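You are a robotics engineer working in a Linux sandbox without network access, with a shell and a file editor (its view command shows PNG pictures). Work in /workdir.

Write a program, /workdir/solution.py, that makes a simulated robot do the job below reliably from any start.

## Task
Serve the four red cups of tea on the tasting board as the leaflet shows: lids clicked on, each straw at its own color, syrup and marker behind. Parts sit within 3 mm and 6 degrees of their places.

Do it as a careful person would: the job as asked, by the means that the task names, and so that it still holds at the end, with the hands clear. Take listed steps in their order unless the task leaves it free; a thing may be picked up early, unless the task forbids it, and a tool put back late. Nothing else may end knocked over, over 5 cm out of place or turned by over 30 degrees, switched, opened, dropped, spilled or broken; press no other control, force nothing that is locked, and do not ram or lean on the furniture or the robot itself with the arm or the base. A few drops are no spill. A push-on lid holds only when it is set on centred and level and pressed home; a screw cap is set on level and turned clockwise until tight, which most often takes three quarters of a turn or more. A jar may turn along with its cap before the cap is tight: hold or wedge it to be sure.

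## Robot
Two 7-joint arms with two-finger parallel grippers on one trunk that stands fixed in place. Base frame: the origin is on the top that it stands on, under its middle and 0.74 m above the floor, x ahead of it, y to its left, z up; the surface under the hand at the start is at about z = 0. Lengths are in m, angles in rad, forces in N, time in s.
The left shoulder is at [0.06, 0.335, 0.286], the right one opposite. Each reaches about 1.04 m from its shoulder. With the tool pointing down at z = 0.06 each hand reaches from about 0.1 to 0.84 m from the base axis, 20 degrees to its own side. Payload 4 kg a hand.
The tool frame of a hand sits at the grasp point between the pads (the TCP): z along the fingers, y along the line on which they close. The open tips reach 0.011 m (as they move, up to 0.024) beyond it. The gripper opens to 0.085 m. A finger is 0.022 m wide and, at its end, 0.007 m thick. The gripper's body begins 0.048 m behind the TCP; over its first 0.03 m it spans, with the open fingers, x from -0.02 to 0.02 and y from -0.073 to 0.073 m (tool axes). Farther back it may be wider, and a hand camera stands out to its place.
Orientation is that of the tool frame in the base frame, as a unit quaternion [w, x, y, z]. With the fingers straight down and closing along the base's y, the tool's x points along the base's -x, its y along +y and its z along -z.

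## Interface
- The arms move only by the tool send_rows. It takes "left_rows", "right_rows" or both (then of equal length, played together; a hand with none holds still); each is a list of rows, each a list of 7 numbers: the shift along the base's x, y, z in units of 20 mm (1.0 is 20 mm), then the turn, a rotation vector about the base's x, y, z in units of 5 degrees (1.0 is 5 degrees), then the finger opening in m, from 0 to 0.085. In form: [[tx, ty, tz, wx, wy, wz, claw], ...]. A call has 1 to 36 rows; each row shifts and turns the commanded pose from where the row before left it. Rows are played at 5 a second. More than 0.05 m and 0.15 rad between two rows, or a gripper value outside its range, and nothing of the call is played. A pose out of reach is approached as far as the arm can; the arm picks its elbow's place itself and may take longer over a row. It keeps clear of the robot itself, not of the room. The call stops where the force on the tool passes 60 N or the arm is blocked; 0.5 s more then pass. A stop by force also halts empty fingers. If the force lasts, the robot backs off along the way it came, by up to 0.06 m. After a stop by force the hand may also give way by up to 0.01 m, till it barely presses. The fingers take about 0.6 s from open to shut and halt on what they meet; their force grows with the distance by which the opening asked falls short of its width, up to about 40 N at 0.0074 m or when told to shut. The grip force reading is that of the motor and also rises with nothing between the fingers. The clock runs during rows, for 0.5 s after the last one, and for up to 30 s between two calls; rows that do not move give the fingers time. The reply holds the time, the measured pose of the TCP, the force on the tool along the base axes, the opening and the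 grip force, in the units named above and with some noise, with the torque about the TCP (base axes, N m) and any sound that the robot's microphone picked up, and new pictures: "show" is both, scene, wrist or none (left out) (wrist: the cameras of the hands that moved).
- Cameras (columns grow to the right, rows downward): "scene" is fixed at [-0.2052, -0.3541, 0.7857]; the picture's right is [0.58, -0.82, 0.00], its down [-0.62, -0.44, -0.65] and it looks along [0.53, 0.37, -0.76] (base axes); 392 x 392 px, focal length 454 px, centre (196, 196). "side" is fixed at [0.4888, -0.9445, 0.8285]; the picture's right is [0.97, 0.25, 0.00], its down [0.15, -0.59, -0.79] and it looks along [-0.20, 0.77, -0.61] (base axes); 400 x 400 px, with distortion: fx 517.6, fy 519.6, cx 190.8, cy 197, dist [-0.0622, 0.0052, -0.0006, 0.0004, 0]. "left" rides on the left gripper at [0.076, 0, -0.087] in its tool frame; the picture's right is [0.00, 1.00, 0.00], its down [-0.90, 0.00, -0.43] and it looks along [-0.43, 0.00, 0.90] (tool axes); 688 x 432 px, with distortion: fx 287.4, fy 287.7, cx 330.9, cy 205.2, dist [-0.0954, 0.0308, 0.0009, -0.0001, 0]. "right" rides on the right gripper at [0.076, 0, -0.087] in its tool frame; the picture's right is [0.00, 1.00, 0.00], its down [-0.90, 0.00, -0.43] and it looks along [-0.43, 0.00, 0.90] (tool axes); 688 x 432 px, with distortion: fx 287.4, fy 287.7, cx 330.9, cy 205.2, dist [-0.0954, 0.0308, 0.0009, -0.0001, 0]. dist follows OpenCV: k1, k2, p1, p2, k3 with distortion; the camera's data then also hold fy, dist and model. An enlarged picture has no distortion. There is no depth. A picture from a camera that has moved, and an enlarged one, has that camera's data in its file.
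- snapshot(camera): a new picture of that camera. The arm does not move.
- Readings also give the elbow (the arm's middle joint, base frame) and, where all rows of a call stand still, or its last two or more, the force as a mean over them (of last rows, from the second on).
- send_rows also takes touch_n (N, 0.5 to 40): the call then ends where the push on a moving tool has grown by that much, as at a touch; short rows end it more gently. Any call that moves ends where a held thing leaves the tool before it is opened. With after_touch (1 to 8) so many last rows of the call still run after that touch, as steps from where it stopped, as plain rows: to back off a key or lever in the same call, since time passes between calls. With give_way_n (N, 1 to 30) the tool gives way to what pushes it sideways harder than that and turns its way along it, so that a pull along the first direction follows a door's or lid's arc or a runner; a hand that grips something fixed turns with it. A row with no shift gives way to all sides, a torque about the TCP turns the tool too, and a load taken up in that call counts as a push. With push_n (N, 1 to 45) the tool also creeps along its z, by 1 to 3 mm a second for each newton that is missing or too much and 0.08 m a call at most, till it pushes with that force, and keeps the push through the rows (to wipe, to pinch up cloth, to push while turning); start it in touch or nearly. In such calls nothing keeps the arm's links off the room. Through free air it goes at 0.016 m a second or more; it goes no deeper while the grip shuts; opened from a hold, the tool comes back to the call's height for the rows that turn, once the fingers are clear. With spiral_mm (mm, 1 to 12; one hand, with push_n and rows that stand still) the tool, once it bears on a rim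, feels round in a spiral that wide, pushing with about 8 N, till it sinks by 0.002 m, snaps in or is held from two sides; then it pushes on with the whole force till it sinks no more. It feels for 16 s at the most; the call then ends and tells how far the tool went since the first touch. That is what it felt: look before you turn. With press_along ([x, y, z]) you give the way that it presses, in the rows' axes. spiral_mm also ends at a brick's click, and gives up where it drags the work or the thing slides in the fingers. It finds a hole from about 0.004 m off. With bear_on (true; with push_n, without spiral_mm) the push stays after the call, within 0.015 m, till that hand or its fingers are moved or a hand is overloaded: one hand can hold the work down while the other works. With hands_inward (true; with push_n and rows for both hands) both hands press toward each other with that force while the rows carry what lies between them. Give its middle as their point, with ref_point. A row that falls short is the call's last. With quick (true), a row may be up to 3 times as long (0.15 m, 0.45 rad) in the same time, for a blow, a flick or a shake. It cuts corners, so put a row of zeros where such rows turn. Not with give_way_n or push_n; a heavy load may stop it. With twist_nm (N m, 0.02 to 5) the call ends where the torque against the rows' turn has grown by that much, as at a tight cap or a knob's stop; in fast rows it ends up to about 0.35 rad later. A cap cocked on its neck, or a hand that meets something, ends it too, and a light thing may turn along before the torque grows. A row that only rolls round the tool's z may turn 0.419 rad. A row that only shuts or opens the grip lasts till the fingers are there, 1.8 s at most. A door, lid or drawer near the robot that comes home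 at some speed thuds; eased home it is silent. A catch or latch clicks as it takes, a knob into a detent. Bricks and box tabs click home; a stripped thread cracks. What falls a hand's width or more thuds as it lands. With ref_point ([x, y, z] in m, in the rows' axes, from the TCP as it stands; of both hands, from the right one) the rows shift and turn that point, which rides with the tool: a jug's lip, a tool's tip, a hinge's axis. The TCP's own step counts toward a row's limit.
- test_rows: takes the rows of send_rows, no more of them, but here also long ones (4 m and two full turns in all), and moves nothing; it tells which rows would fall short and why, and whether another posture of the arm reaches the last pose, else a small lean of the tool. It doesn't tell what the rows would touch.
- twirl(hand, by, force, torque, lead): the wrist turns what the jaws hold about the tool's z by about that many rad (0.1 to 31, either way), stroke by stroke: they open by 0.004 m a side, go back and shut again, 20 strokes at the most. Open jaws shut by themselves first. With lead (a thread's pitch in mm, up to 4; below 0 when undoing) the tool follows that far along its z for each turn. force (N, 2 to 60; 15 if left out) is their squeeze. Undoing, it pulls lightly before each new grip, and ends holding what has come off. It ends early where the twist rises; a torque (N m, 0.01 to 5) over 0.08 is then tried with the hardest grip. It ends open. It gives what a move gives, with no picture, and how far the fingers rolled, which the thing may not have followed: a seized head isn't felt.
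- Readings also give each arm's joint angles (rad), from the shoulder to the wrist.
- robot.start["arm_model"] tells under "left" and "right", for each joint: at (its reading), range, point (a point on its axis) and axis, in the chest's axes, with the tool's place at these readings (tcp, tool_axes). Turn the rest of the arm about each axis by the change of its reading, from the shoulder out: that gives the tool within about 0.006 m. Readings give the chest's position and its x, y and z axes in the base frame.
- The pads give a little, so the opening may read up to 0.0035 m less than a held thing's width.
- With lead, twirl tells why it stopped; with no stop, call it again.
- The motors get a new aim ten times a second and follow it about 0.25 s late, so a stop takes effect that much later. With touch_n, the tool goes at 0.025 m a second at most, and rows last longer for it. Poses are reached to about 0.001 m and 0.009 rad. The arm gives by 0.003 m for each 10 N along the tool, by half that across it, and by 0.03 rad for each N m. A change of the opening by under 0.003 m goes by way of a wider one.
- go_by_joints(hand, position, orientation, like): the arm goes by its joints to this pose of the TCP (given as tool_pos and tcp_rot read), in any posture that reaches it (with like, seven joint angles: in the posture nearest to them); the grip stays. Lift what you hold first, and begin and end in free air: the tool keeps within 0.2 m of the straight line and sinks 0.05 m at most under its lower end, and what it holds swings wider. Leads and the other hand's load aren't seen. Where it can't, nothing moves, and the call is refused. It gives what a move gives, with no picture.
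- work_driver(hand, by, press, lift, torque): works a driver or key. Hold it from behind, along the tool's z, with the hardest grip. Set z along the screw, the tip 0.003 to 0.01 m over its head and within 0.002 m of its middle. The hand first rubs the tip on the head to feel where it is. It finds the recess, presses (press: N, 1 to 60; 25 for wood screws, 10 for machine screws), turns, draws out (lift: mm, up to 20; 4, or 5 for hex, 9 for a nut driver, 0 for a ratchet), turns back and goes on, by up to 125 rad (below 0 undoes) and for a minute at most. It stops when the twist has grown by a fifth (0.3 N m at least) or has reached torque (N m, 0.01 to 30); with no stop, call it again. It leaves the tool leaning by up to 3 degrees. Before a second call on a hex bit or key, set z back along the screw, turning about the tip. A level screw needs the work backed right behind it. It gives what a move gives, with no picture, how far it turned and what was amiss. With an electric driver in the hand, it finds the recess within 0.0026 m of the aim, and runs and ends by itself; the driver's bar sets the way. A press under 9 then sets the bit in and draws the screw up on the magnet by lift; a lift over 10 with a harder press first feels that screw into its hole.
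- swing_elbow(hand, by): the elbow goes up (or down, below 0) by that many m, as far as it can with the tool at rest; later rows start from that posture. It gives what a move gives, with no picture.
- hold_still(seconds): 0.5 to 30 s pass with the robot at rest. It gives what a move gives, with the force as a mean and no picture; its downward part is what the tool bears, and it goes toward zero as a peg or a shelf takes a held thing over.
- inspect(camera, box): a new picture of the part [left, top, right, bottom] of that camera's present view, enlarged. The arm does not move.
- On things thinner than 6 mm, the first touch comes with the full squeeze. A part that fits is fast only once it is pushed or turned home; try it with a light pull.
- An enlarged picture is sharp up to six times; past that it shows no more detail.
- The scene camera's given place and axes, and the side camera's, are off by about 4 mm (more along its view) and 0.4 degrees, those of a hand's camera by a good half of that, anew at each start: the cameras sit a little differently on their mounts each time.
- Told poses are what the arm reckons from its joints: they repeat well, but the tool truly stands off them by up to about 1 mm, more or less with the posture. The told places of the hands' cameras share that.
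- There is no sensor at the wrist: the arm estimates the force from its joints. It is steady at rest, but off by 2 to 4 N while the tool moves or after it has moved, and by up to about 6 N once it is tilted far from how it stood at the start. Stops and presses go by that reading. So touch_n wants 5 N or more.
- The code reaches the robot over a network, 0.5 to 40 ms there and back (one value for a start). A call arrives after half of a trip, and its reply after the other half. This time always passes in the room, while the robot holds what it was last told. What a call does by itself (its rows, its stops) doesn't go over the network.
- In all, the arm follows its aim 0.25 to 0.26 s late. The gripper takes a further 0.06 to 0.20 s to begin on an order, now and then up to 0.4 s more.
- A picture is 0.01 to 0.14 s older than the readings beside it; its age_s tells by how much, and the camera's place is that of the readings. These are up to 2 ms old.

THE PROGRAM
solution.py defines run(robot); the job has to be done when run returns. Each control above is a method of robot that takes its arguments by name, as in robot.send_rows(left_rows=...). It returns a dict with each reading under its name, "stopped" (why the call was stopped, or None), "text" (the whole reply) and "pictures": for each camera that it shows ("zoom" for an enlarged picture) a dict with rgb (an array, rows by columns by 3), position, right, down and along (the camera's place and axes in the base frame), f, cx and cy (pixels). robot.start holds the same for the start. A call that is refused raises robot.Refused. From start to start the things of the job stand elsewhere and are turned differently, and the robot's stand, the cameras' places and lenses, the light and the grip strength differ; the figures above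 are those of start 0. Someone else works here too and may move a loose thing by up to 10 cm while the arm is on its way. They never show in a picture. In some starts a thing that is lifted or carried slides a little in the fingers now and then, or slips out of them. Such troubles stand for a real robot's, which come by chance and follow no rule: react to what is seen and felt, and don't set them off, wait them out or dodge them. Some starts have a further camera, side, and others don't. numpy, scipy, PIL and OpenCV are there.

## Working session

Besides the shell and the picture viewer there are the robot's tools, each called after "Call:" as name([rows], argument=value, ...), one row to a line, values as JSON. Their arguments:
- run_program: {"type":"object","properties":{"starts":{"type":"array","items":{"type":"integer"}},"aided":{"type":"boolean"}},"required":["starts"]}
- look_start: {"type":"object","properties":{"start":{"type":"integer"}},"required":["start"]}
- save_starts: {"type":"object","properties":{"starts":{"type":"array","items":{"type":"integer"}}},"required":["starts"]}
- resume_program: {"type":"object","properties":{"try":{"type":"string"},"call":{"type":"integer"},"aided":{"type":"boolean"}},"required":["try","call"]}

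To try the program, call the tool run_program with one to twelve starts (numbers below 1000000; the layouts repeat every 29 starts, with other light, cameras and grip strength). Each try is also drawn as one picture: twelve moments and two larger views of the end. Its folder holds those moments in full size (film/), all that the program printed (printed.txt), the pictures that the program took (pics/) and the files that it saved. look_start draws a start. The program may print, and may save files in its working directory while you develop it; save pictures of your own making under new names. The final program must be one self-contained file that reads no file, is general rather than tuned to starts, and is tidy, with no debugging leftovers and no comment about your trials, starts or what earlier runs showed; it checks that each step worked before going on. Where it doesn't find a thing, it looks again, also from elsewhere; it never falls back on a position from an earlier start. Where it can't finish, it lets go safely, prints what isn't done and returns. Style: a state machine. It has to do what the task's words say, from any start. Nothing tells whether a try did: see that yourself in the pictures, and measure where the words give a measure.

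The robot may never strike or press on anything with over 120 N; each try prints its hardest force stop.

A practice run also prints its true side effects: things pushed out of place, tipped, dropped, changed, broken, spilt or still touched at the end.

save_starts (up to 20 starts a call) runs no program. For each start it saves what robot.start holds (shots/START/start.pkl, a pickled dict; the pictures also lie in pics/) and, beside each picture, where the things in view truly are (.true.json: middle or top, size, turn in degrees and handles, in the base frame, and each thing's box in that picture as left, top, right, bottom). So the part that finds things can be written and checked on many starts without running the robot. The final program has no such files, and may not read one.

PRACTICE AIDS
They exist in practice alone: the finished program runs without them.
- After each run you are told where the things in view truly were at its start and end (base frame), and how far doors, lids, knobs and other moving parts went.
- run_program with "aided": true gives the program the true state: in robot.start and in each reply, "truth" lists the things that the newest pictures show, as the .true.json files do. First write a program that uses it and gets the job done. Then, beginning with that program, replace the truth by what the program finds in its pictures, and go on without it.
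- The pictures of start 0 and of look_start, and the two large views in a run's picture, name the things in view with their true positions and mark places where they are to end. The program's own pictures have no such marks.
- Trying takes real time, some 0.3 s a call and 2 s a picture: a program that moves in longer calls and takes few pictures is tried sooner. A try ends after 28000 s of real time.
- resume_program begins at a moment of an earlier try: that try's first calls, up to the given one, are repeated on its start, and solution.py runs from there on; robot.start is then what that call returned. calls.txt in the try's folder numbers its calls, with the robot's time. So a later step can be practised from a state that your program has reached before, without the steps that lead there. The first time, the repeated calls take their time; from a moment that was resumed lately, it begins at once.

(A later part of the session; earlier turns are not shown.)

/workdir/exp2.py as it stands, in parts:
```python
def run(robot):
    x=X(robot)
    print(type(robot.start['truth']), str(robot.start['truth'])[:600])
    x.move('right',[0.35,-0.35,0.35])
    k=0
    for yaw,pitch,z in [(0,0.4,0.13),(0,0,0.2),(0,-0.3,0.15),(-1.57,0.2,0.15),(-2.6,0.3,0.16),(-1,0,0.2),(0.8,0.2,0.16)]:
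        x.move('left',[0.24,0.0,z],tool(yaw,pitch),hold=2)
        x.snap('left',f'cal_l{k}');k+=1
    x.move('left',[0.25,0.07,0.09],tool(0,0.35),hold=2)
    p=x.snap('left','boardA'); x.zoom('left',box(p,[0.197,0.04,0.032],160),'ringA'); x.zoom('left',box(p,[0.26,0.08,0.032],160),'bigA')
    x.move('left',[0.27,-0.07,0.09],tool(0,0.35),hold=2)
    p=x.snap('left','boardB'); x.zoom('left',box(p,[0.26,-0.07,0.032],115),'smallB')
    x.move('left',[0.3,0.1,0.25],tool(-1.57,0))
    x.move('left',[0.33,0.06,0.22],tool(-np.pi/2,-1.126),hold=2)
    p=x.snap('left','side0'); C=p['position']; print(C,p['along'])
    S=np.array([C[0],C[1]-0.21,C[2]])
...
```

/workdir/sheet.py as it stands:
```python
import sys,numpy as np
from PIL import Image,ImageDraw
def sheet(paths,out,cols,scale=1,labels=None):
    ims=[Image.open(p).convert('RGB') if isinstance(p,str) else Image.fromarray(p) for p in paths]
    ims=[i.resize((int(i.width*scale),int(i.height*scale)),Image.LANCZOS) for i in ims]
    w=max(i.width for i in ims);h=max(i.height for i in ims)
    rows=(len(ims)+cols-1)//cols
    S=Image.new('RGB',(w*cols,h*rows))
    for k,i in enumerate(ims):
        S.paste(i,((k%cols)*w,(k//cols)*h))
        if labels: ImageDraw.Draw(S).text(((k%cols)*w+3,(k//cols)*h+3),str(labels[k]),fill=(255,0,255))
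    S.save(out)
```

View /workdir/a.png

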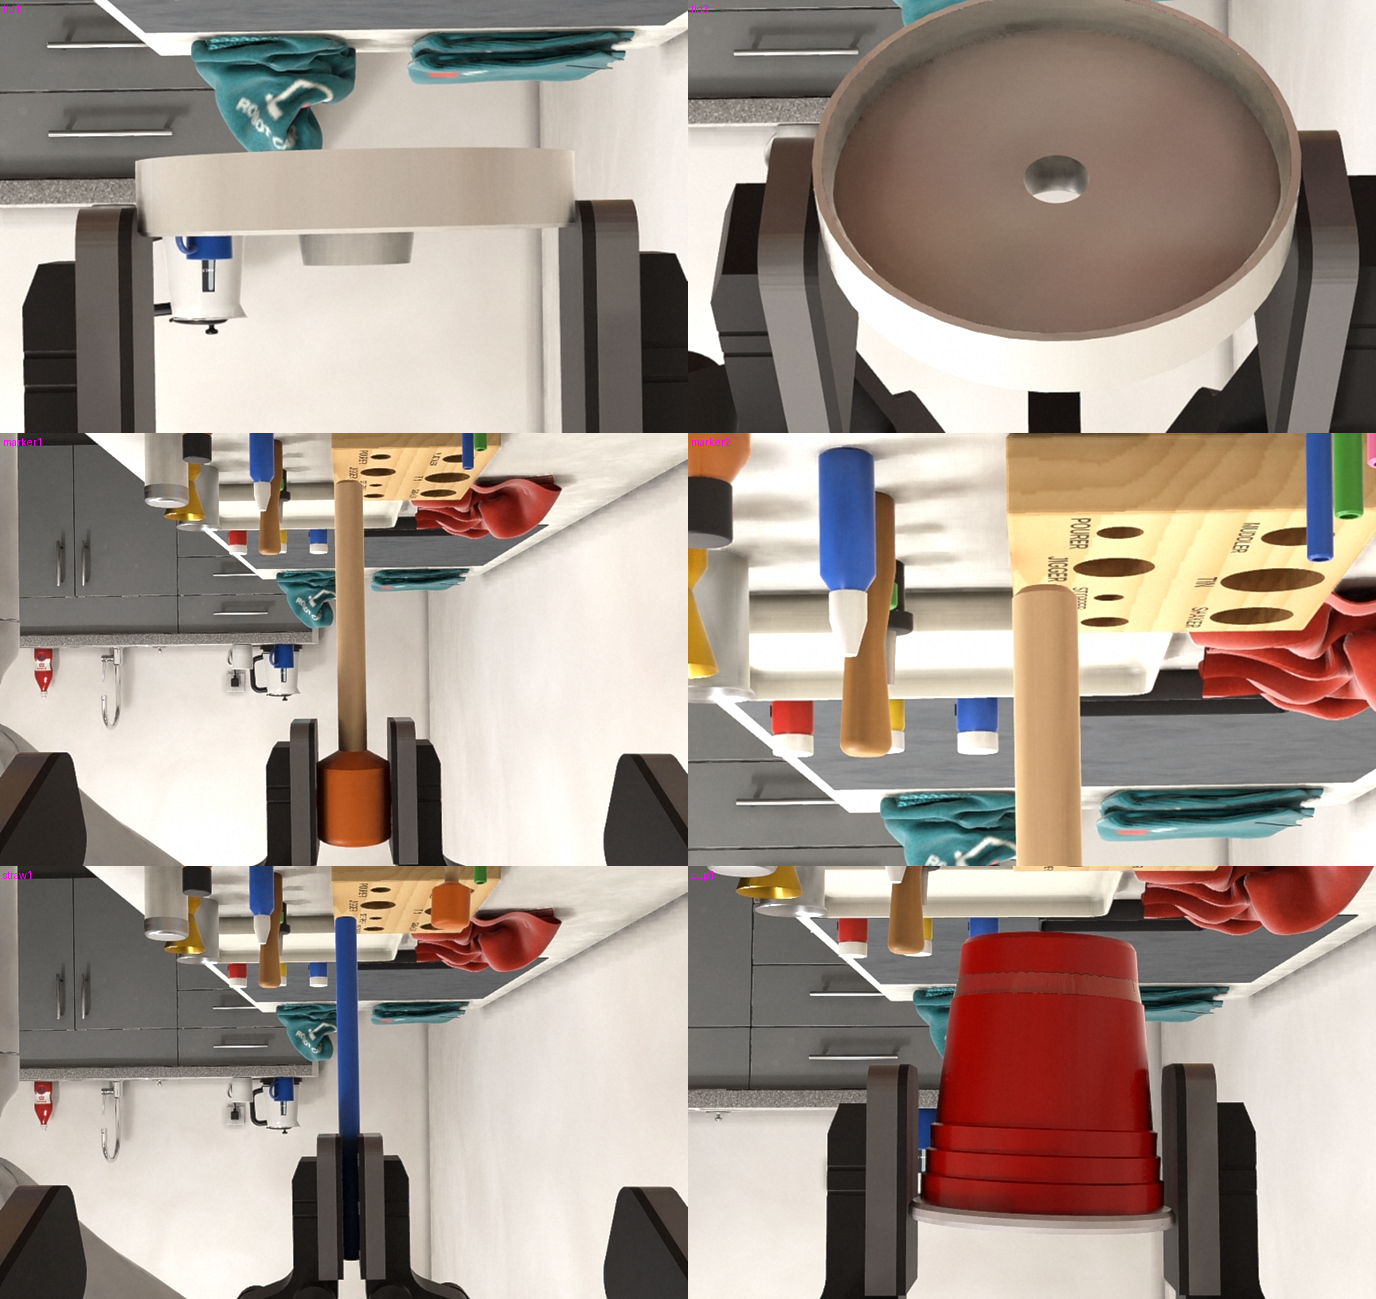

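View /workdir/b.png

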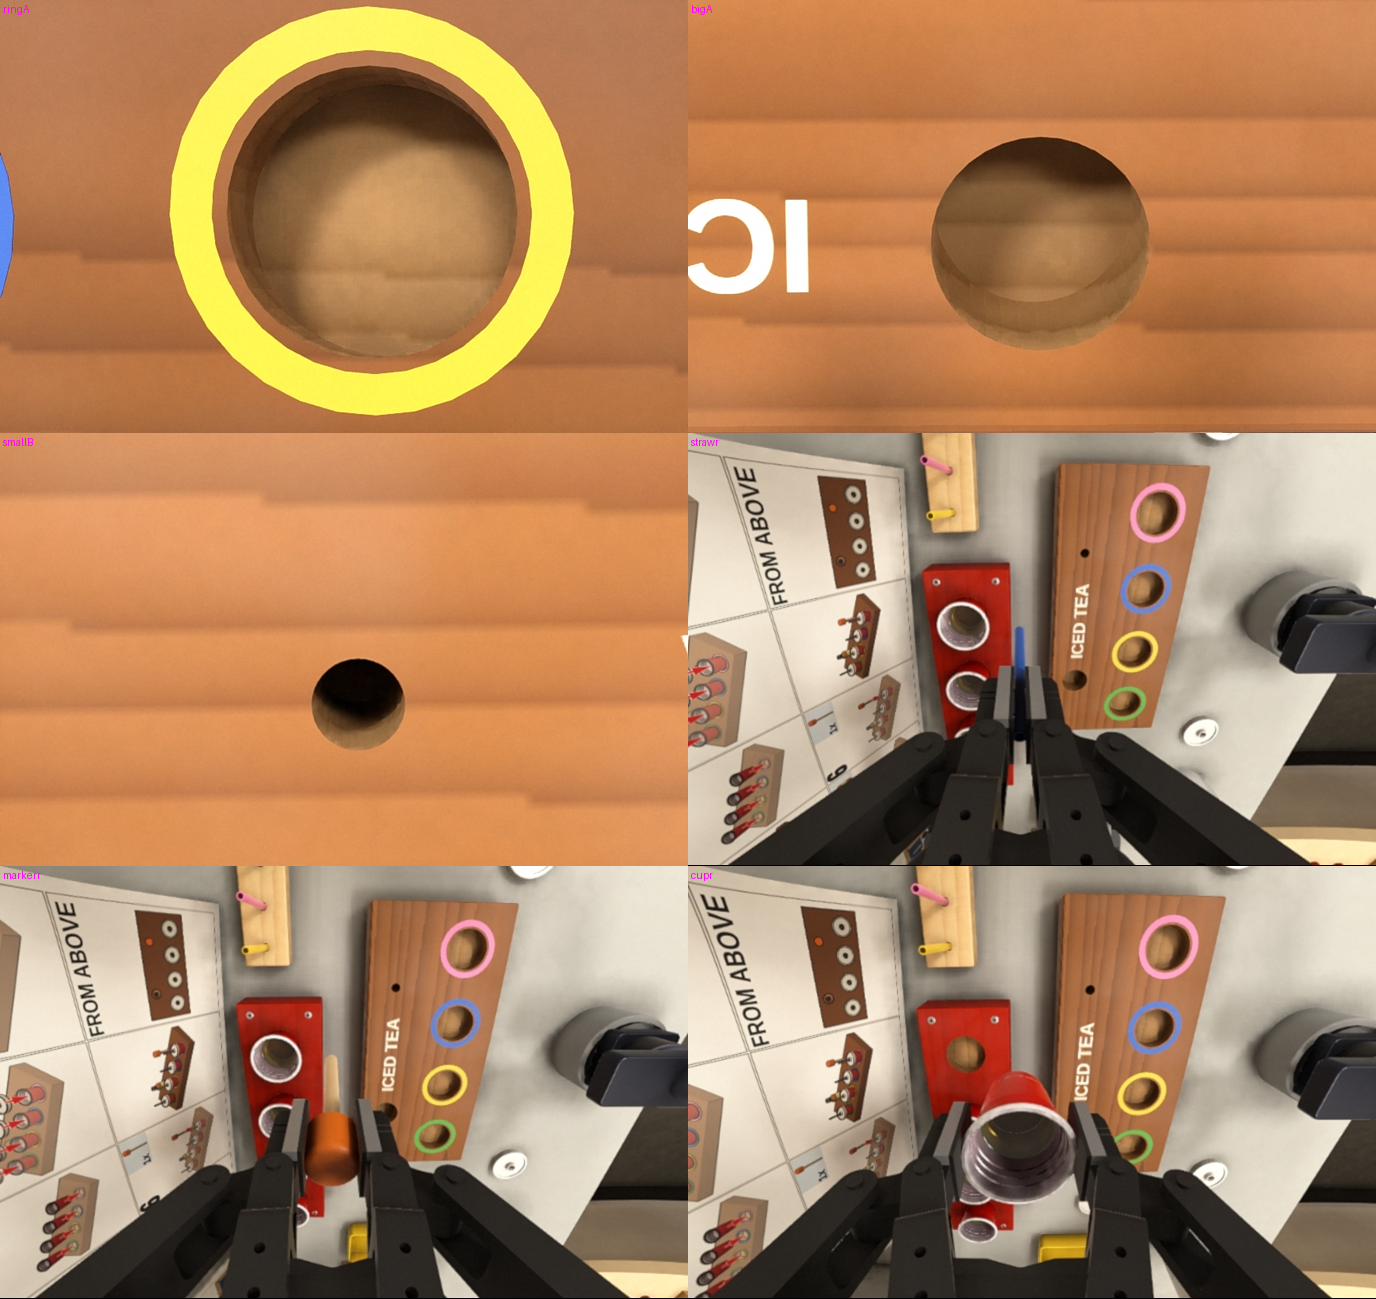

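```bash
cd /workdir; cat > vis0.py <<'E'
import numpy as np, cv2, pickle
from scipy.spatial.transform import Rotation as Rot
from scipy.optimize import least_squares
from scipy import ndimage as ndi
class Cam:
    def __init__(s,p,fix=np.zeros(6)):
        s.p=p; s.rgb=p['rgb']
        A=np.array([p['right'],p['down'],p['along']]).T
        u,_,vt=np.linalg.svd(A); A=u@vt
        s.R=A@Rot.from_rotvec(fix[3:]).as_matrix(); s.o=np.array(p['position'])+A@fix[:3]
        s.f=np.array([p['f'],p.get('fy',p['f'])]); s.c=np.array([p['cx'],p['cy']])-0.5*HALF
        s.d=np.array(p.get('dist',np.zeros(5)),float)
    def dist(s,n):
        x,y=n[...,0],n[...,1]; r=x*x+y*y; k1,k2,p1,p2,k3=s.d
        g=1+r*(k1+r*(k2+r*k3))
        return np.stack([x*g+2*p1*x*y+p2*(r+2*x*x),y*g+p1*(r+2*y*y)+2*p2*x*y],-1)
    def px(s,P):
        c=(np.asarray(P)-s.o)@s.R
        return s.dist(c[...,:2]/c[...,2:])*s.f+s.c
    def ray(s,uv):
        m=(np.asarray(uv,float)-s.c)/s.f; n=m.copy()
        for _ in range(12): n=n+(m-s.dist(n))
        return np.concatenate([n,np.ones_like(n[...,:1])],-1)@s.R.T
    def hit(s,uv,z):
        r=s.ray(uv); return s.o+r*((z-s.o[2])/r[...,2:])
HALF=1
def circ(c,r,n=60):
    a=np.arange(n)*2*np.pi/n
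    return np.array(c)+r*np.stack([np.cos(a),np.sin(a),0*a],1)
def edges(cam,c,r,span,img=None,sign=0,n=60):
    img=cam.rgb.astype(np.float32) if img is None else img
    t=np.linspace(-span,span,41)
    P=np.stack([circ(c,r+k,n) for k in t],1); uv=cam.px(P).astype(np.float32)
    S=cv2.remap(img,uv[...,0],uv[...,1],cv2.INTER_CUBIC)
    G=ndi.gaussian_filter1d(S,1.5,axis=1,order=1)
    G=np.linalg.norm(G,axis=2) if G.ndim==3 else G*sign
    i=np.clip(G.argmax(1),1,39); k=np.arange(n)
    a,b,cc=G[k,i-1],G[k,i],G[k,i+1]; o=np.clip(0.5*(a-cc)/(a-2*b+cc-1e-9),-1,1)
    return uv[k,i]+(uv[k,i+1]-uv[k,i-1])*0.5*o[:,None],b
def load(run,n): return pickle.load(open(f'runs/{run}/{n}.pkl','rb'))[0]
def fitc(P):
    r=least_squares(lambda q:np.linalg.norm(P[:,:2]-q[:2],axis=1)-q[2],[*P[:,:2].mean(0),0.02],loss='soft_l1',f_scale=2e-4); return r.x,np.median(abs(r.fun))
E
cat > m1.py <<'E'
from vis0 import *
import vis0
np.set_printoptions(precision=5,suppress=True,linewidth=150)
run='005_start0'
obs=[]
for name in [f'cal_l{k}' for k in range(7)]+['boardA','boardB']:
    p=load(run,name); cam=Cam(p)
    for k in range(4):
        c=np.array([0.197,0.005+(k-1.5)*0.072,0.032])
        uv=cam.px(circ(c,0.03))
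        if uv.min()<3 or uv[:,0].max()>684 or uv[:,1].max()>428: continue
        S=cv2.remap(cam.rgb,uv[None,:,0].astype('f'),uv[None,:,1].astype('f'),1)[0]
        if (S.max(1)<70).any(): continue
        hsv=cv2.cvtColor(cam.rgb,cv2.COLOR_RGB2HSV)
        best=None
        for dx in np.arange(-8,9,1):
          for dy in np.arange(-8,9,1):
            cc=c+[dx*1e-3,dy*1e-3,0]
            a,b=[cv2.remap(cam.rgb,*cam.px(circ(cc,r))[None].astype('f').transpose(2,0,1),1)[0].astype(float) for r in (0.0235,0.029)]
            sc=np.linalg.norm((a-b).mean(0))
            if best is None or sc>best[0]: best=(sc,cc)
        c=best[1]
        for it in range(2):
            e,g=edges(cam,c,0.026,0.0025); q,m=fitc(cam.hit(e,0.032)); c[:2]=q[:2]
        e2,g=edges(cam,c,0.0205,0.0012); q2,m2=fitc(cam.hit(e2,0.032))
        print(name,k,q,m,q2,m2); obs.append((p,k,e,e2))
def res(v):
    out=[]
    for p,k,e,e2 in obs:
        cam=Cam(p,v[:6]); c=v[6+2*k:8+2*k]
        out.append(np.linalg.norm(cam.hit(e,v[14])[:,:2]-c,axis=1)-v[15]);out.append(np.linalg.norm(cam.hit(e2,v[14])[:,:2]-c,axis=1)-v[16])
    return np.concatenate(out)
v0=np.r_[np.zeros(6),np.ravel([[0.197,0.005+(k-1.5)*0.072] for k in range(4)]),0.032,0.026,0.0205]
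r=least_squares(res,v0,loss='soft_l1',f_scale=3e-4); print(r.x,np.median(abs(r.fun)))
fix=r.x[:6]; np.save('fixl.npy',fix)
for p,k,e,e2 in obs: print(k,(fitc(Cam(p,fix).hit(e,r.x[14]))[0][:2]-r.x[6+2*k:8+2*k])*1e3,end=' ')
print()
z=r.x[14]
for name,uv,rad in [('ringA',(372,210),0.026),('ringA',(372,210),0.0205),('ringA',(372,210),0.0187),('bigA',(352,243),0.0148),('smallB',(358,271),0.0045)]:
    cam=Cam(load(run,name),fix); c=cam.hit(np.array(uv,float),z)
    e,g=edges(cam,c,rad,0.001); print(name,fitc(cam.hit(e,z)))
E
python3 m1.py
```

```text
cal_l0 0 [ 0.1971  -0.10858  0.02742] 6.113489417115814e-05 [ 0.19788 -0.10874  0.02093] 0.0004927902262079533
cal_l0 1 [ 0.19636 -0.03245  0.0275 ] 0.00016999039891909748 [ 0.19733 -0.03213  0.02045] 0.00023424984012720973
cal_l0 2 [0.19565 0.04374 0.02748] 5.328019207945407e-05 [0.19584 0.04376 0.02138] 0.0001250783150144822
cal_l0 3 [0.19492 0.11998 0.02749] 0.00010079230626205277 [0.19605 0.11977 0.02061] 0.00021932028985389117
cal_l1 0 [ 0.19667 -0.10812  0.02727] 6.444271177771799e-05 [ 0.19687 -0.10814  0.02128] 0.00017938608677709432
cal_l1 1 [ 0.19592 -0.0325   0.02734] 0.000211853282940851 [ 0.19682 -0.03201  0.02048] 0.0002357664779099669
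cal_l1 2 [0.19516 0.04322 0.02733] 7.12247318561468e-05 [0.1953  0.04327 0.02129] 0.0001708289722585233
cal_l1 3 [0.1944  0.11901 0.02735] 0.00010099925578152188 [0.19534 0.11849 0.0206 ] 0.00026032246639973514
cal_l2 0 [ 0.19711 -0.10809  0.02728] 5.177703696756554e-05 [ 0.1972  -0.10805  0.02141] 8.772448071657328e-05
cal_l2 1 [ 0.19631 -0.03227  0.02732] 0.00011358162254836678 [ 0.19721 -0.03171  0.02053] 0.00020319725767940604
cal_l2 2 [0.19549 0.0435  0.02737] 3.94822516230197e-05 [0.19561 0.04344 0.02138] 0.00011503186603888972
cal_l2 3 [0.19463 0.11941 0.02735] 8.476740318937893e-05 [0.19558 0.11882 0.02066] 0.0002628805828242247
cal_l3 0 [ 0.1995  -0.10769  0.02747] 0.00010337486374451497 [ 0.20034 -0.10725  0.02049] 0.0003020972534992679
cal_l3 1 [ 0.19877 -0.03174  0.02754] 0.00014183628576926698 [ 0.19966 -0.0313   0.02037] 0.0003127837242178945
cal_l3 2 [0.19788 0.04412 0.02751] 5.3086807216499304e-05 [0.19896 0.04434 0.02055] 0.00019658854758271976
cal_l3 3 [0.19711 0.12015 0.0274 ] 8.183955728992796e-05 [0.19817 0.11998 0.02037] 0.0002098799891141149
cal_l4 0 [ 0.20011 -0.10838  0.02742] 9.367594282772874e-05 [ 0.20109 -0.10803  0.02052] 0.0002361015772045904
cal_l4 1 [ 0.19929 -0.03251  0.02745] 0.00016803467363431766 [ 0.20025 -0.03199  0.02035] 0.00023959793420511716
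cal_l4 2 [0.19852 0.04339 0.02741] 5.138994249607315e-05 [0.19956 0.0436  0.02067] 0.00031747947857329456
cal_l4 3 [0.19778 0.11928 0.02733] 6.340396441948878e-05 [0.19885 0.11912 0.02041] 0.00025298051113737015
cal_l5 0 [ 0.1984  -0.10643  0.0273 ] 0.0001227644076398672 [ 0.19854 -0.10636  0.02114] 0.0002524688645589891
cal_l5 1 [ 0.19763 -0.03089  0.02738] 0.0001852397966912757 [ 0.19837 -0.03024  0.02045] 0.00031530033385745657
cal_l5 2 [0.19675 0.04477 0.02731] 5.503279072344158e-05 [0.19671 0.04479 0.02139] 7.395407682521914e-05
cal_l6 0 [ 0.19663 -0.10989  0.02739] 6.966855806248701e-05 [ 0.19761 -0.10973  0.02071] 0.0002935962686426829
cal_l6 1 [ 0.19584 -0.03393  0.02744] 0.00015320512601721924 [ 0.19689 -0.03376  0.02053] 0.00020663189081441408
cal_l6 2 [0.19517 0.04198 0.02739] 7.566745619971144e-05 [0.19539 0.04197 0.0213 ] 0.00017548559091024388
boardA 1 [ 0.19629 -0.03395  0.02758] 0.00010237628613058575 [ 0.19717 -0.03349  0.02055] 0.00019949506074041362
boardA 2 [0.19551 0.04247 0.0276 ] 3.922911327420946e-05 [0.19661 0.04241 0.02071] 0.00026098013709543316
boardA 3 [0.19474 0.11898 0.02757] 5.1097056585798495e-05 [0.19576 0.11887 0.02044] 0.0002585590158661194
boardB 0 [ 0.19665 -0.10761  0.02758] 4.5199168815169416e-05 [ 0.19771 -0.10749  0.02067] 0.00022916921904630495
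boardB 1 [ 0.19582 -0.03106  0.02763] 6.41320053539722e-05 [ 0.19688 -0.03095  0.0205 ] 0.0002116482084691968
boardB 2 [0.19504 0.0455  0.02768] 4.468417404008759e-05 [0.1961  0.04528 0.02074] 0.0002462831220351354
boardB 3 [0.19422 0.12211 0.02753] 8.46363649193594e-05 [0.19518 0.12166 0.02061] 0.00018054236361070633
[-0.00096  0.00089  0.00204 -0.00428  0.00069  0.00021  0.19934 -0.10763  0.19867 -0.03258  0.19782  0.04218  0.19721  0.11704  0.03344  0.02704
  0.02061] 0.0003340234453710674
0 [-0.272    0.08945] 1 [-0.3164  -0.13754] 2 [-0.15034  0.0358 ] 3 [-0.24547  0.18271] 0 [-0.2506  -0.06349] 1 [-0.31846 -0.33523] 2 [-0.22807 -0.18957] 3 [-0.36701 -0.04953] 0 [-0.04422  0.03348] 1 [-0.16626 -0.12845] 2 [-0.1409  -0.00306] 3 [-0.3891   0.19349] 0 [-0.17702 -0.45789] 1 [-0.1641 -0.3127] 2 [-0.13625 -0.16839] 3 [-0.22235 -0.18913] 0 [-0.5546  -0.03014] 1 [-0.60426 -0.00586] 2 [-0.41991  0.18244] 3 [-0.44767  0.08785] 0 [-0.08221  0.01833] 1 [-0.17367 -0.09303] 2 [-0.20113  0.0545 ] 0 [-0.4485 -0.0721] 1 [-0.55953 -0.30603] 2 [-0.37738 -0.11134] 1 [-0.33495  0.01885] 2 [-0.2384   0.05385] 3 [-0.37152  0.11539] 0 [-0.21407 -0.02008] 1 [-0.35423 -0.13484] 2 [-0.26831  0.10351] 3 [-0.46596  0.31864] 
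ringA (array([0.19704, 0.04234, 0.02657]), np.float64(0.00024003864469135903))
ringA (array([0.19659, 0.04263, 0.02062]), np.float64(0.0004010381588165166))
ringA (array([0.19739, 0.04224, 0.01924]), np.float64(8.338327632969982e-05))
bigA (array([0.26505, 0.08026, 0.01508]), np.float64(2.9531489039238967e-05))
smallB (array([ 0.26653, -0.06957,  0.00453]), np.float64(1.1608250404258284e-05))
```

View /workdir/runs/005_start0/film.png

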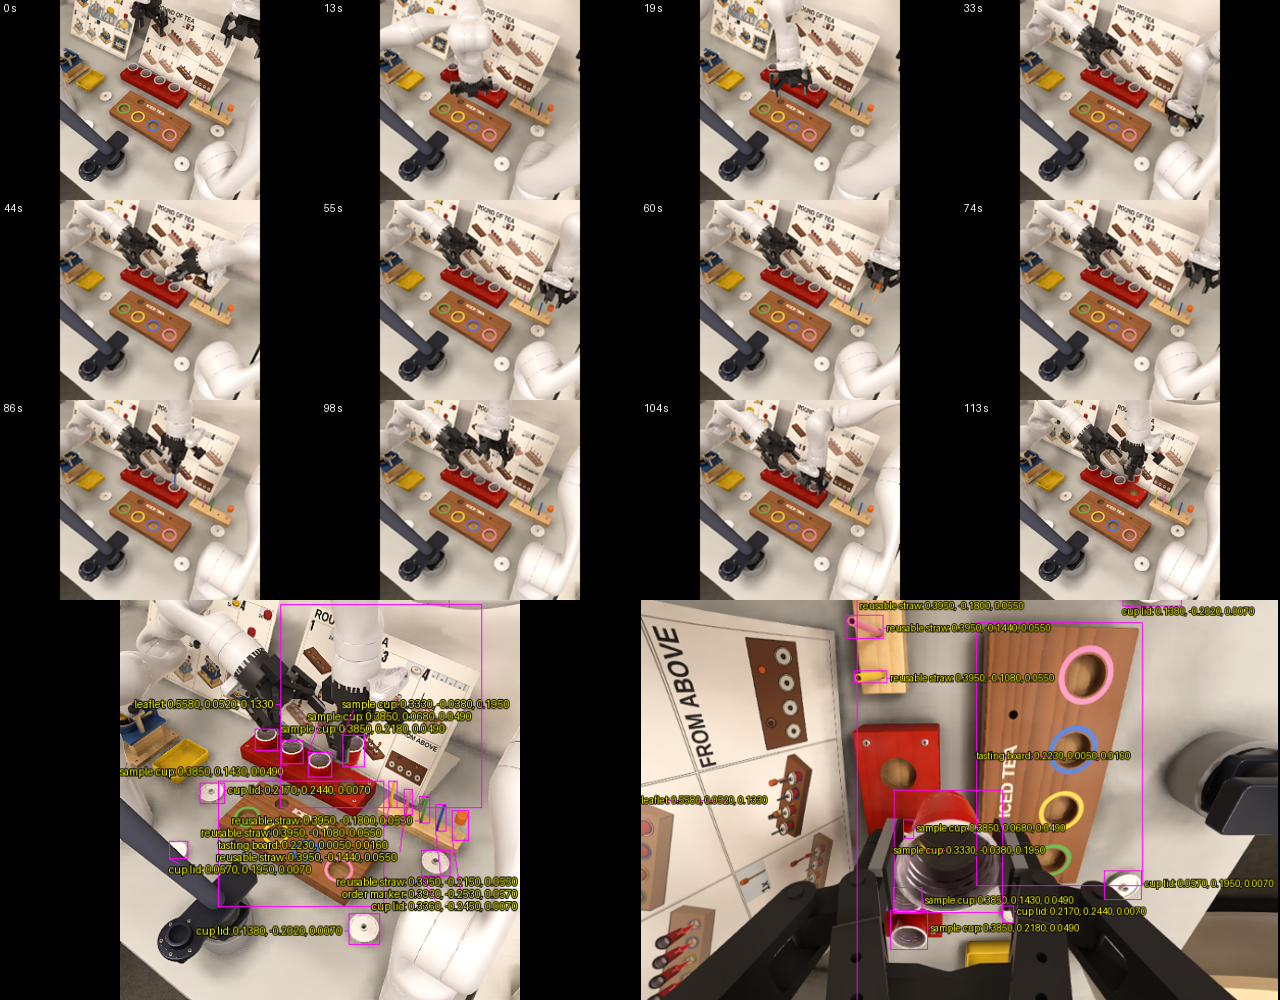

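```bash
cd /workdir; python3 - <<'E'
from sheet import *
from vis0 import *
ims=[]
for s,c in [(0,'scene'),(9,'scene'),(12,'scene'),(15,'scene'),(5,'side'),(22,'side')]:
    d=pickle.load(open(f'shots/{s}/start.pkl','rb')); p=d['pictures'][c]; cam=Cam(p)
    print(s,c,p['position'])
    im=cv2.resize(p['rgb'],None,fx=1.5,fy=1.5,interpolation=cv2.INTER_CUBIC)
    def dot(P,col):
        u=(cam.px(np.array(P))+.5)*1.5; cv2.circle(im,(int(u[0]),int(u[1])),2,col,-1)
    for z in np.arange(0,0.8,0.05): dot([0,0,z],(255,0,0))
    for P in circ([0,0,0],0.05,16): dot(P,(0,255,0))
    for y in (0.33,-0.33):
        for P in circ([0.06,y,0],0.05,16): dot(P,(0,0,255))
    ims.append(im)
sheet(ims,'a.png',3)
for s in range(29):
    d=pickle.load(open(f'shots/{s}/start.pkl','rb')); print(s,d['pictures']['scene']['position'].round(2),d['pictures']['side']['position'].round(2),end=' | ')
E
```

```text
0 scene [-0.2052 -0.3541  0.7857]
9 scene [ 0.4438 -0.6864  0.6037]
12 scene [0.3756 0.6207 0.6134]
15 scene [-0.2536  0.3568  0.8055]
5 side [-0.1853  0.4695  1.0666]
22 side [-0.1277  0.4662  1.1132]
0 [-0.21 -0.35  0.79] [ 0.49 -0.94  0.83] | 1 [ 0.21 -0.75  0.58] [-0.34 -0.58  1.06] | 2 [-0.16  0.31  0.82] [-0.24 -1.29  1.13] | 3 [-0.02  0.35  0.81] [0.43 0.88 0.85] | 4 [-0.16 -0.4   0.8 ] [0.47 0.61 0.69] | 5 [-0.19 -1.13  1.07] [-0.19  0.47  1.07] | 6 [-0.31  0.37  1.1 ] [-0.48 -0.94  1.37] | 7 [ 0.48 -0.98  0.86] [-0.37 -1.09  1.2 ] | 8 [-0.13  0.47  0.77] [ 0.43 -0.68  0.58] | 9 [ 0.44 -0.69  0.6 ] [-0.39 -1.29  0.97] | 10 [-0.04  0.39  0.82] [ 0.3  -0.69  0.69] | 11 [-0.03  0.33  0.8 ] [0.46 0.78 0.91] | 12 [0.38 0.62 0.61] [-0.2  -0.44  0.73] | 13 [0.47 0.64 0.67] [-0.28 -0.43  0.72] | 14 [0.32 0.58 0.77] [-0.02 -0.01  0.99] | 15 [-0.25  0.36  0.81] [-0.64  0.7   1.35] | 16 [-0.14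 -0.42  0.86] [-0.44 -0.74  1.47] | 17 [ 0.35 -0.6   0.74] [-0.01  0.41  0.79] | 18 [-0.13  0.36  0.85] [-0.34 -0.47  1.13] | 19 [ 0.4  -1.    0.78] [0.1 0.7 0.6] | 20 [0.42 0.94 0.82] [ 0.09 -0.68  0.63] | 21 [-0.17  0.38  0.79] [0.62 0.34 0.8 ] | 22 [-0.07 -0.91  0.88] [-0.13  0.47  1.11] | 23 [ 0.5  -0.72  0.6 ] [-0.29 -1.34  0.97] | 24 [0.62 0.78 0.98] [-0.01 -0.06  1.04] | 25 [0.37 0.62 0.65] [-0.05 -0.07  0.96] | 26 [ 0.15 -0.69  0.78] [-0.18  0.44  0.78] | 27 [0.3  0.66 0.75] [-0.35  0.77  0.97] | 28 [ 0.38 -0.68  0.67] [-0.01  0.02  0.96] | 
```

View /workdir/a.png

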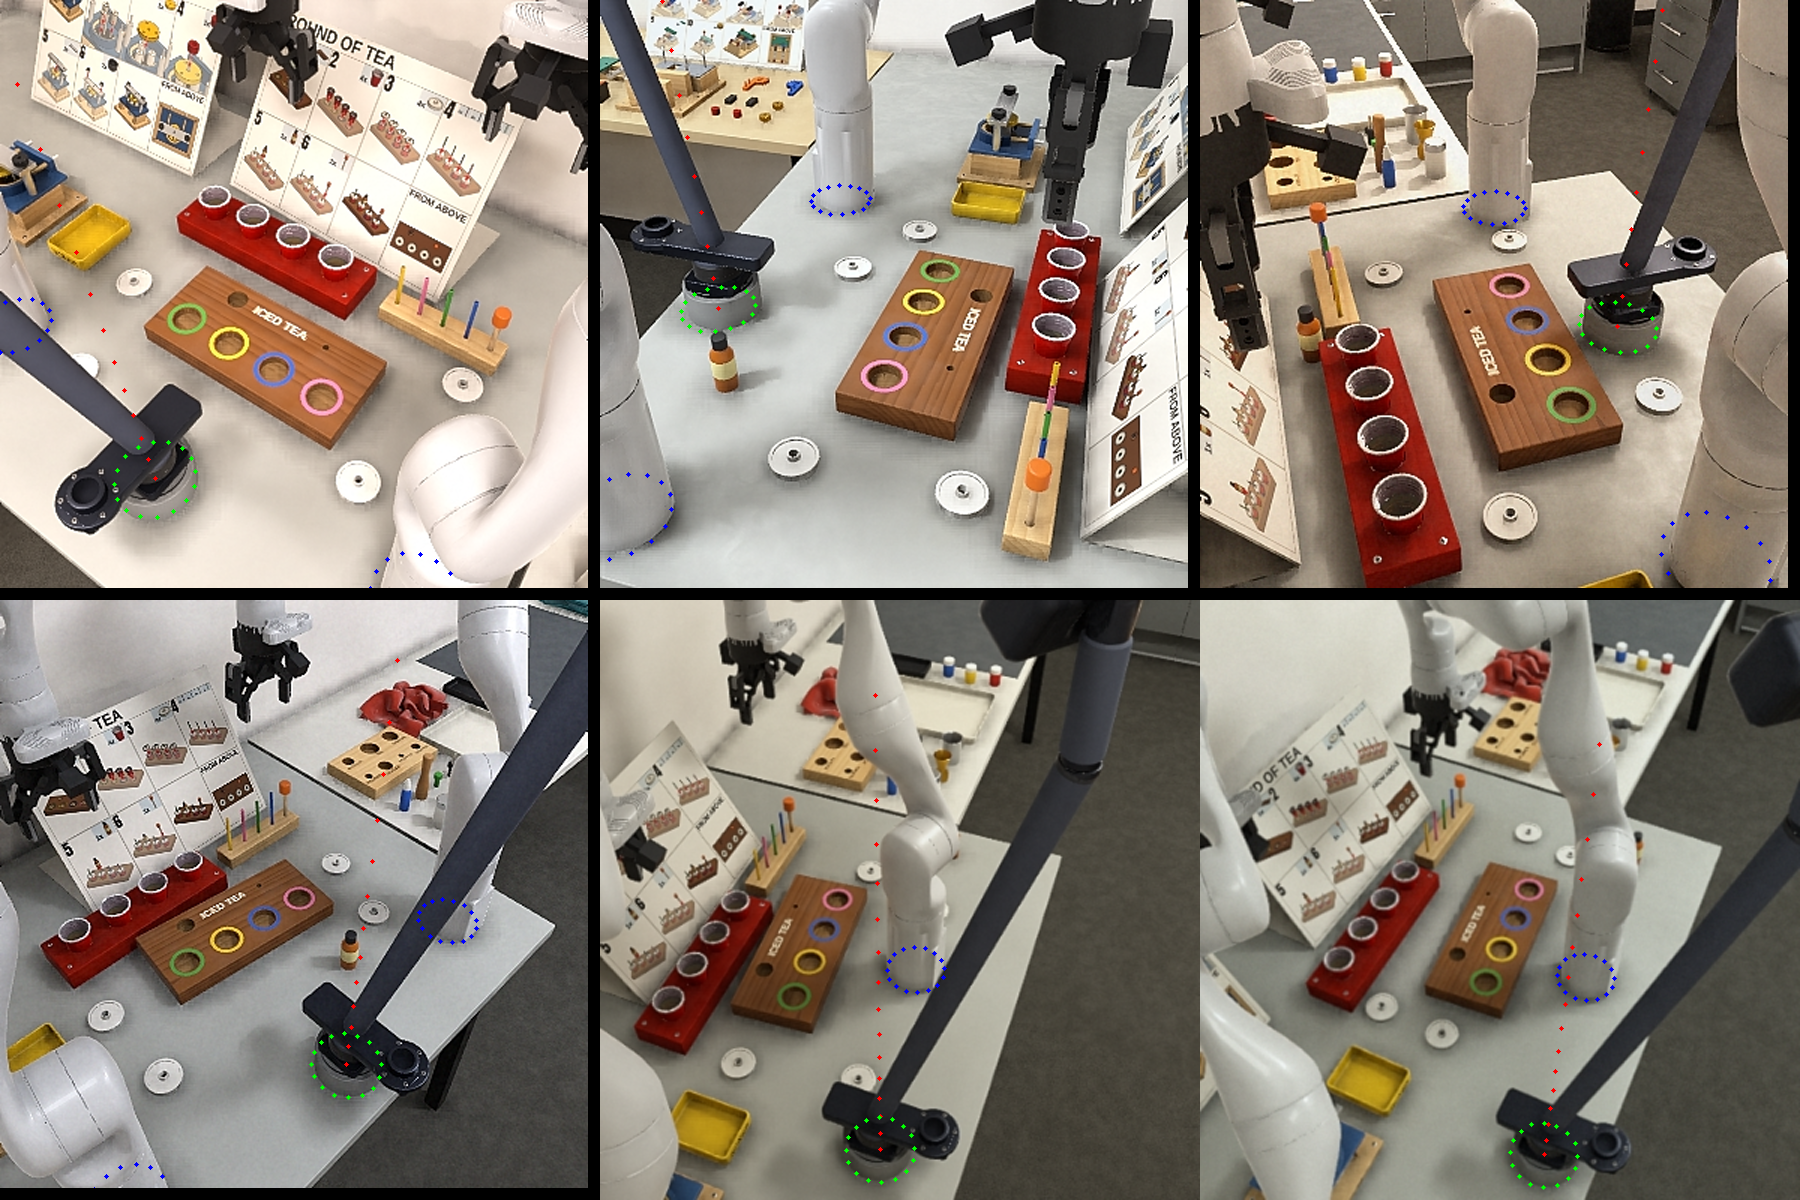

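```bash
cd /workdir; sed -n 22,27p runs/005_start0/calls.txt; cat > exp3.py <<'E'
def run(robot):
    print(robot.start['text'])
    robot.snapshot(camera='side')
E
cat base.py exp3.py > solution.py
```

```text
22 23.6 s inspect
23 26.7 s send_rows
24 29.4 s send_rows
25 29.4 s snapshot
26 31.2 s send_rows
27 32.7 s send_rows
```

Call:
resume_program(try="runs/005_start0", call=25)

```text
start 0: the program ran to its end; ended at 30 s after 1 calls; force stops 0; side effects: pump nut1 is still touched; picture: runs/006_start0/film.png
truly, at the start (base frame, m): tasting board middle [0.223, 0.005, 0.016], turned -89.0 degrees; sample cup middle [0.385, 0.218, 0.049], turned -90.0 degrees; reusable straw middle [0.395, -0.18, 0.055], turned -90.0 degrees; sample cup middle [0.385, 0.143, 0.049], turned -90.0 degrees; reusable straw middle [0.395, -0.108, 0.055], turned -90.0 degrees; sample cup middle [0.385, 0.068, 0.049], turned -90.0 degrees; reusable straw middle [0.395, -0.216, 0.055], turned -90.0 degrees; sample cup middle [0.385, -0.007, 0.049], turned -90.0 degrees; reusable straw middle [0.395, -0.144, 0.055], turned -90.0 degrees; syrup bottle middle [0.239, -0.292, 0.038], turned -80.0 degrees; order marker middle [0.395, -0.252, 0.057], turned -90.0 degrees; cup lid middle [0.138, -0.202, 0.007], turned -91.0 degrees; cup lid middle [0.057, 0.195, 0.007], turned -95.0 degrees; cup lid middle [0.336, -0.244, 0.007], turned -79.0 degrees; cup lid middle [0.217, 0.244, 0.007], turned -62.0 degrees; leaflet middle [0.558, 0.052, 0.133], turned -95.0 degrees
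truly, at the end (base frame, m): tasting board middle [0.223, 0.005, 0.016], turned -89.0 degrees; sample cup middle [0.385, 0.218, 0.049], turned -90.0 degrees; reusable straw middle [0.395, -0.18, 0.055], turned -90.0 degrees; sample cup middle [0.385, 0.143, 0.049], turned -90.0 degrees; reusable straw middle [0.395, -0.108, 0.055], turned -90.0 degrees; sample cup middle [0.385, 0.068, 0.049], turned -90.0 degrees; reusable straw middle [0.395, -0.216, 0.055], turned -90.0 degrees; sample cup middle [0.385, -0.007, 0.049], turned -90.0 degrees; reusable straw middle [0.395, -0.144, 0.055], turned -90.0 degrees; syrup bottle middle [0.239, -0.292, 0.038], turned -80.0 degrees; order marker middle [0.395, -0.252, 0.057], turned -90.0 degrees; cup lid middle [0.138, -0.202, 0.007], turned -91.0 degrees; cup lid middle [0.057, 0.195, 0.007], turned -95.0 degrees; cup lid middle [0.336, -0.244, 0.007], turned -79.0 degrees; cup lid middle [0.217, 0.244, 0.007], turned -62.0 degrees; leaflet middle [0.558, 0.052, 0.133], turned -95.0 degrees
taken
```

```bash
cd /workdir; cat runs/006_start0/printed.txt; ls runs/006_start0/pics
```

```text
taken
030_left.json
030_left.png
031_side.json
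031_side.png
```

View /workdir/runs/006_start0/pics/001_side.png

```text
The path /workdir/runs/006_start0/pics/001_side.png does not exist. Please provide a valid path.
```

View /workdir/runs/006_start0/pics/031_side.png

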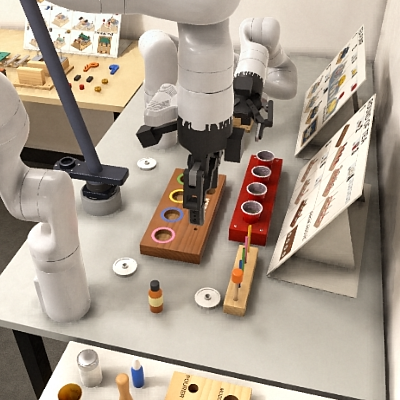

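```bash
cd /workdir; cat > base.py <<'E'
import numpy as np, cv2, pickle, json, time
from scipy.spatial.transform import Rotation as Rot
np.set_printoptions(precision=4,suppress=True,linewidth=200)
DOWN = np.diag([-1.0, 1.0, -1.0])
def rz(a): return Rot.from_rotvec([0,0,a]).as_matrix()
def tool(yaw=0.0, pitch=0.0):
    return rz(yaw) @ Rot.from_rotvec([0,pitch,0]).as_matrix() @ DOWN
def q2m(q): return Rot.from_quat([q[1],q[2],q[3],q[0]]).as_matrix()
def m2q(m):
    q=Rot.from_matrix(m).as_quat(); return [float(q[3]),float(q[0]),float(q[1]),float(q[2])]
class X:
    def __init__(s, robot):
        s.r=robot; s.last=robot.start; s.n=0; s.log=open('log.txt','w')
        s.claw={h:min(0.085,s.last[h+'_width']) for h in ('left','right')}
        s.cmd={h:(s.pos(h),s.rot(h)) for h in ('left','right')}
    def pos(s,h): return np.array(s.last[h+'_tool_pos'])
    def rot(s,h): return q2m(s.last[h+'_tcp_rot'])
    def rep(s,h,tag=''):
        p,R=s.cmd[h]; L=s.last
        print(h[0],tag,'at',s.pos(h)*1e3,'e',((s.pos(h)-p)*1e3).round(1),(Rot.from_matrix(s.rot(h)@R.T).as_rotvec()*1e3).round(0),'F',L[h+'_contact_force'],'w',L[h+'_width'],L[h+'_grip_force'],'q',np.round(L[h+'_joint angles'],2),'t',L['clock'], s.extra(),file=s.log,flush=True)
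    def move(s,h,p=None,R=None,claw=None,step=0.04,astep=0.14,hold=1,**kw):
        p0,R0=s.cmd[h]
        p=p0 if p is None else np.array(p,float); R=R0 if R is None else R
        if claw is not None: s.claw[h]=claw
        d=p-p0; w=Rot.from_matrix(R@R0.T).as_rotvec()
        n=max(1,int(np.ceil(max(np.linalg.norm(d)/step,np.linalg.norm(w)/astep))))
        rows=[[*map(float,d/n/0.02),*map(float,w/n/np.radians(5)),s.claw[h]]]*n+[[0,0,0,0,0,0,s.claw[h]]]*hold
        s.cmd[h]=(p,R)
        while rows:
            s.last=s.r.send_rows(**{h+'_rows':rows[:36]},**kw); rows=rows[36:]
            if s.last['stopped'] or 'out of reach' in s.last['text'] or 'push_n' in kw:
                if 'touch_n' in kw and 'line' in (s.last['stopped'] or ''):
                    u=d/np.linalg.norm(d); s.cmd[h]=(p0+u*((s.pos(h)-p0)@u),R)
                else: s.cmd[h]=(s.pos(h),s.rot(h))
                break
        s.rep(h,str(kw) if kw else '')
        return s.last
    def by(s,h,d,**kw): return s.move(h,s.cmd[h][0]+np.array(d),**kw)
    def joints(s,h,p,R,like=None):
        kw={} if like is None else {'like':list(like)}
        s.last=s.r.go_by_joints(hand=h,position=list(map(float,p)),orientation=m2q(R),**kw); s.cmd[h]=(np.array(p,float),R); s.rep(h,'joints')
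    def still(s,h,t=0.5):
        s.last=s.r.hold_still(seconds=t); s.rep(h,'still')
    def extra(s):
        return [l[:230] for l in s.last['text'].split('\n') if not l.startswith(('left_','right_','clock','chest')) and 'joints allow' not in l and 'so far' not in l]
    def snap(s,c,name=None):
        r=s.r.snapshot(camera=c); p=r['pictures'][c]
        s.n+=1
        pickle.dump((p,r.get('truth'),{k:v for k,v in s.last.items() if k not in('pictures','truth')}),open(f'{name or s.n}.pkl','wb'))
        return p
    def zoom(s,c,box,name=None):
        r=s.r.inspect(camera=c,box=box); p=r['pictures']['zoom']
        s.n+=1
        pickle.dump((p,r.get('truth'),{k:v for k,v in s.last.items() if k not in('pictures','truth')}),open(f'{name or s.n}.pkl','wb'))
        return p
    def grip(s,h,w,n=1):
        s.claw[h]=w
        s.last=s.r.send_rows(**{h+'_rows':[[0,0,0,0,0,0,w]]*n}); s.rep(h,f'grip {w}')
def proj(p,P):
    d=np.array(P)-p['position']; c=np.array([d@p['right'],d@p['down'],d@p['along']])
    return np.array([p['cx']+p['f']*c[0]/c[2],p['cy']+p['f']*c[1]/c[2]])
def box(p,P,w):
    u,v=proj(p,P); h=w*432/688
    u=np.clip(u,w/2,688-w/2); v=np.clip(v,h/2,432-h/2)
    return [int(u-w/2),int(v-h/2),int(u+w/2),int(v+h/2)]
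E
cat > exp3.py <<'E'
def run(robot):
    x=X(robot); h='left'
    x.move('right',[0.35,-0.45,0.4],tool(-0.9))
    x.move(h,[0.3,0.0,0.2]); x.still(h); x.still(h,1)
    for d in [(0.0005,0,0),(0,0.0005,0),(-0.001,-0.001,0),(0,0,-0.03),(0.076,0,0),(0,0,-0.03),(-0.076,0,0)]:
        x.by(h,d,hold=0); x.still(h)
    x.move(h,[0.15,-0.1,0.2],tool(-0.5)); x.move(h,[0.2,-0.3,0.2],tool(-0.5)); x.move(h,[0.3,-0.33,0.16],tool(-0.5))
    x.move(h,[0.38,0.2,0.2],tool(0.3));x.move(h,[0.38,0.2,0.2],tool(1.5)); x.move(h,[0.2,0.1,0.2],tool(0.5));
    x.move(h,[0.2,0.2,0.15],tool(-0.3,0.3));
    x.move(h,[0.12,0.0+0.15,0.15],tool(-0.5,0.2),claw=0.066);
    x.move(h,[0.15,0.16,0.15],tool(-0.5,0.0));
    x.move(h,[0.33,0.12,0.15],tool(0,0.0));
    x.move(h,[0.32,0.205,0.15],tool(0,0.0));
    x.move(h,[0.32,0.205,0.04],tool(0,0.0),claw=0.066);
    for t in (6,8,12):
        x.by(h,[0,0,-0.035],touch_n=t,step=0.01); x.still(h); x.move(h,[0.32,0.205,0.04])
    for t in (6,10):
        x.by(h,[0,0,-0.035],touch_n=t,step=0.002); x.still(h); x.move(h,[0.32,0.205,0.04])
    x.grip(h,0.0)
    x.by(h,[0,0,-0.035],touch_n=8,step=0.002); x.still(h); x.move(h,[0.32,0.205,0.04])
    x.move(h,[0.32,0.205,0.25])
    x.joints(h,[0.38,0.2,0.25],tool(-1.5),[0.4,0.3,0,1.6,0,1.2,-2])
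    x.by(h,[0,0,-0.03])
    x.move(h,[0.2,0.0,0.2],tool(-2));
    t=time.time()
    print(robot.test_rows(left_rows=[[-3,0,0,0,0,0,0.05],[-5,0,-5,0,0,0,0.05],[0,-30,0,0,0,0,0.05]]),time.time()-t)
    print(robot.test_rows(left_rows=[[-3,0,0,0,0,0,0.05]])['text'],time.time()-t)
    print(robot.test_rows(left_rows=[[7.5,-22,8,0,0,0,0.05]])['text'],time.time()-t)
E
cat base.py exp3.py > solution.py
```

```text
(no output)
```

Call:
run_program(starts=[0])

```text
start 0: the program ran to its end; ended at 90 s after 56 calls; force stops 0; side effects: none; picture: runs/007_start0/film.png
truly, at the start (base frame, m): tasting board middle [0.223, 0.005, 0.016], turned -89.0 degrees; sample cup middle [0.385, 0.218, 0.049], turned -90.0 degrees; reusable straw middle [0.395, -0.18, 0.055], turned -90.0 degrees; sample cup middle [0.385, 0.143, 0.049], turned -90.0 degrees; reusable straw middle [0.395, -0.108, 0.055], turned -90.0 degrees; sample cup middle [0.385, 0.068, 0.049], turned -90.0 degrees; reusable straw middle [0.395, -0.216, 0.055], turned -90.0 degrees; sample cup middle [0.385, -0.007, 0.049], turned -90.0 degrees; reusable straw middle [0.395, -0.144, 0.055], turned -90.0 degrees; syrup bottle middle [0.239, -0.292, 0.038], turned -80.0 degrees; order marker middle [0.395, -0.252, 0.057], turned -90.0 degrees; cup lid middle [0.138, -0.202, 0.007], turned -91.0 degrees; cup lid middle [0.057, 0.195, 0.007], turned -95.0 degrees; cup lid middle [0.336, -0.244, 0.007], turned -79.0 degrees; cup lid middle [0.217, 0.244, 0.007], turned -62.0 degrees; leaflet middle [0.558, 0.052, 0.133], turned -95.0 degrees
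truly, at the end (base frame, m): tasting board middle [0.223, 0.005, 0.016], turned -89.0 degrees; sample cup middle [0.385, 0.218, 0.049], turned -90.0 degrees; reusable straw middle [0.395, -0.18, 0.055], turned -90.0 degrees; sample cup middle [0.385, 0.143, 0.049], turned -90.0 degrees; reusable straw middle [0.395, -0.108, 0.055], turned -90.0 degrees; sample cup middle [0.385, 0.068, 0.049], turned -90.0 degrees; reusable straw middle [0.395, -0.216, 0.055], turned -90.0 degrees; sample cup middle [0.385, -0.007, 0.049], turned -90.0 degrees; reusable straw middle [0.395, -0.144, 0.055], turned -90.0 degrees; syrup bottle middle [0.239, -0.292, 0.038], turned -80.0 degrees; order marker middle [0.395, -0.252, 0.057], turned -90.0 degrees; cup lid middle [0.138, -0.202, 0.007], turned -91.0 degrees; cup lid middle [0.057, 0.195, 0.007], turned -95.0 degrees; cup lid middle [0.336, -0.244, 0.007], turned -79.0 degrees; cup lid middle [0.217, 0.244, 0.007], turned -62.0 degrees; leaflet middle [0.558, 0.052, 0.133], turned -95.0 degrees
{'stopped': None, 'text': "left hand would fall short: row 2, 3 (row 2: the arm would meet the robot's body; short by 0.021 m and 0.0 rad; no clear posture reaches the last pose from here)", 'left hand would fall short': "row 2, 3 (row 2: the arm would meet the robot's body; short by 0.021 m and 0.0 rad; no clear posture reaches the last pose from here)", 'pictures': {}} 0.7353131771087646
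every row is in reach 0.8352792263031006
left hand would fall short: row 1 (row 1: joint 4 at its end (1 is at the shoulder); short by 0.174 m and 0.0 rad; no clear posture reaches the last pose from here) 1.2992651462554932
```

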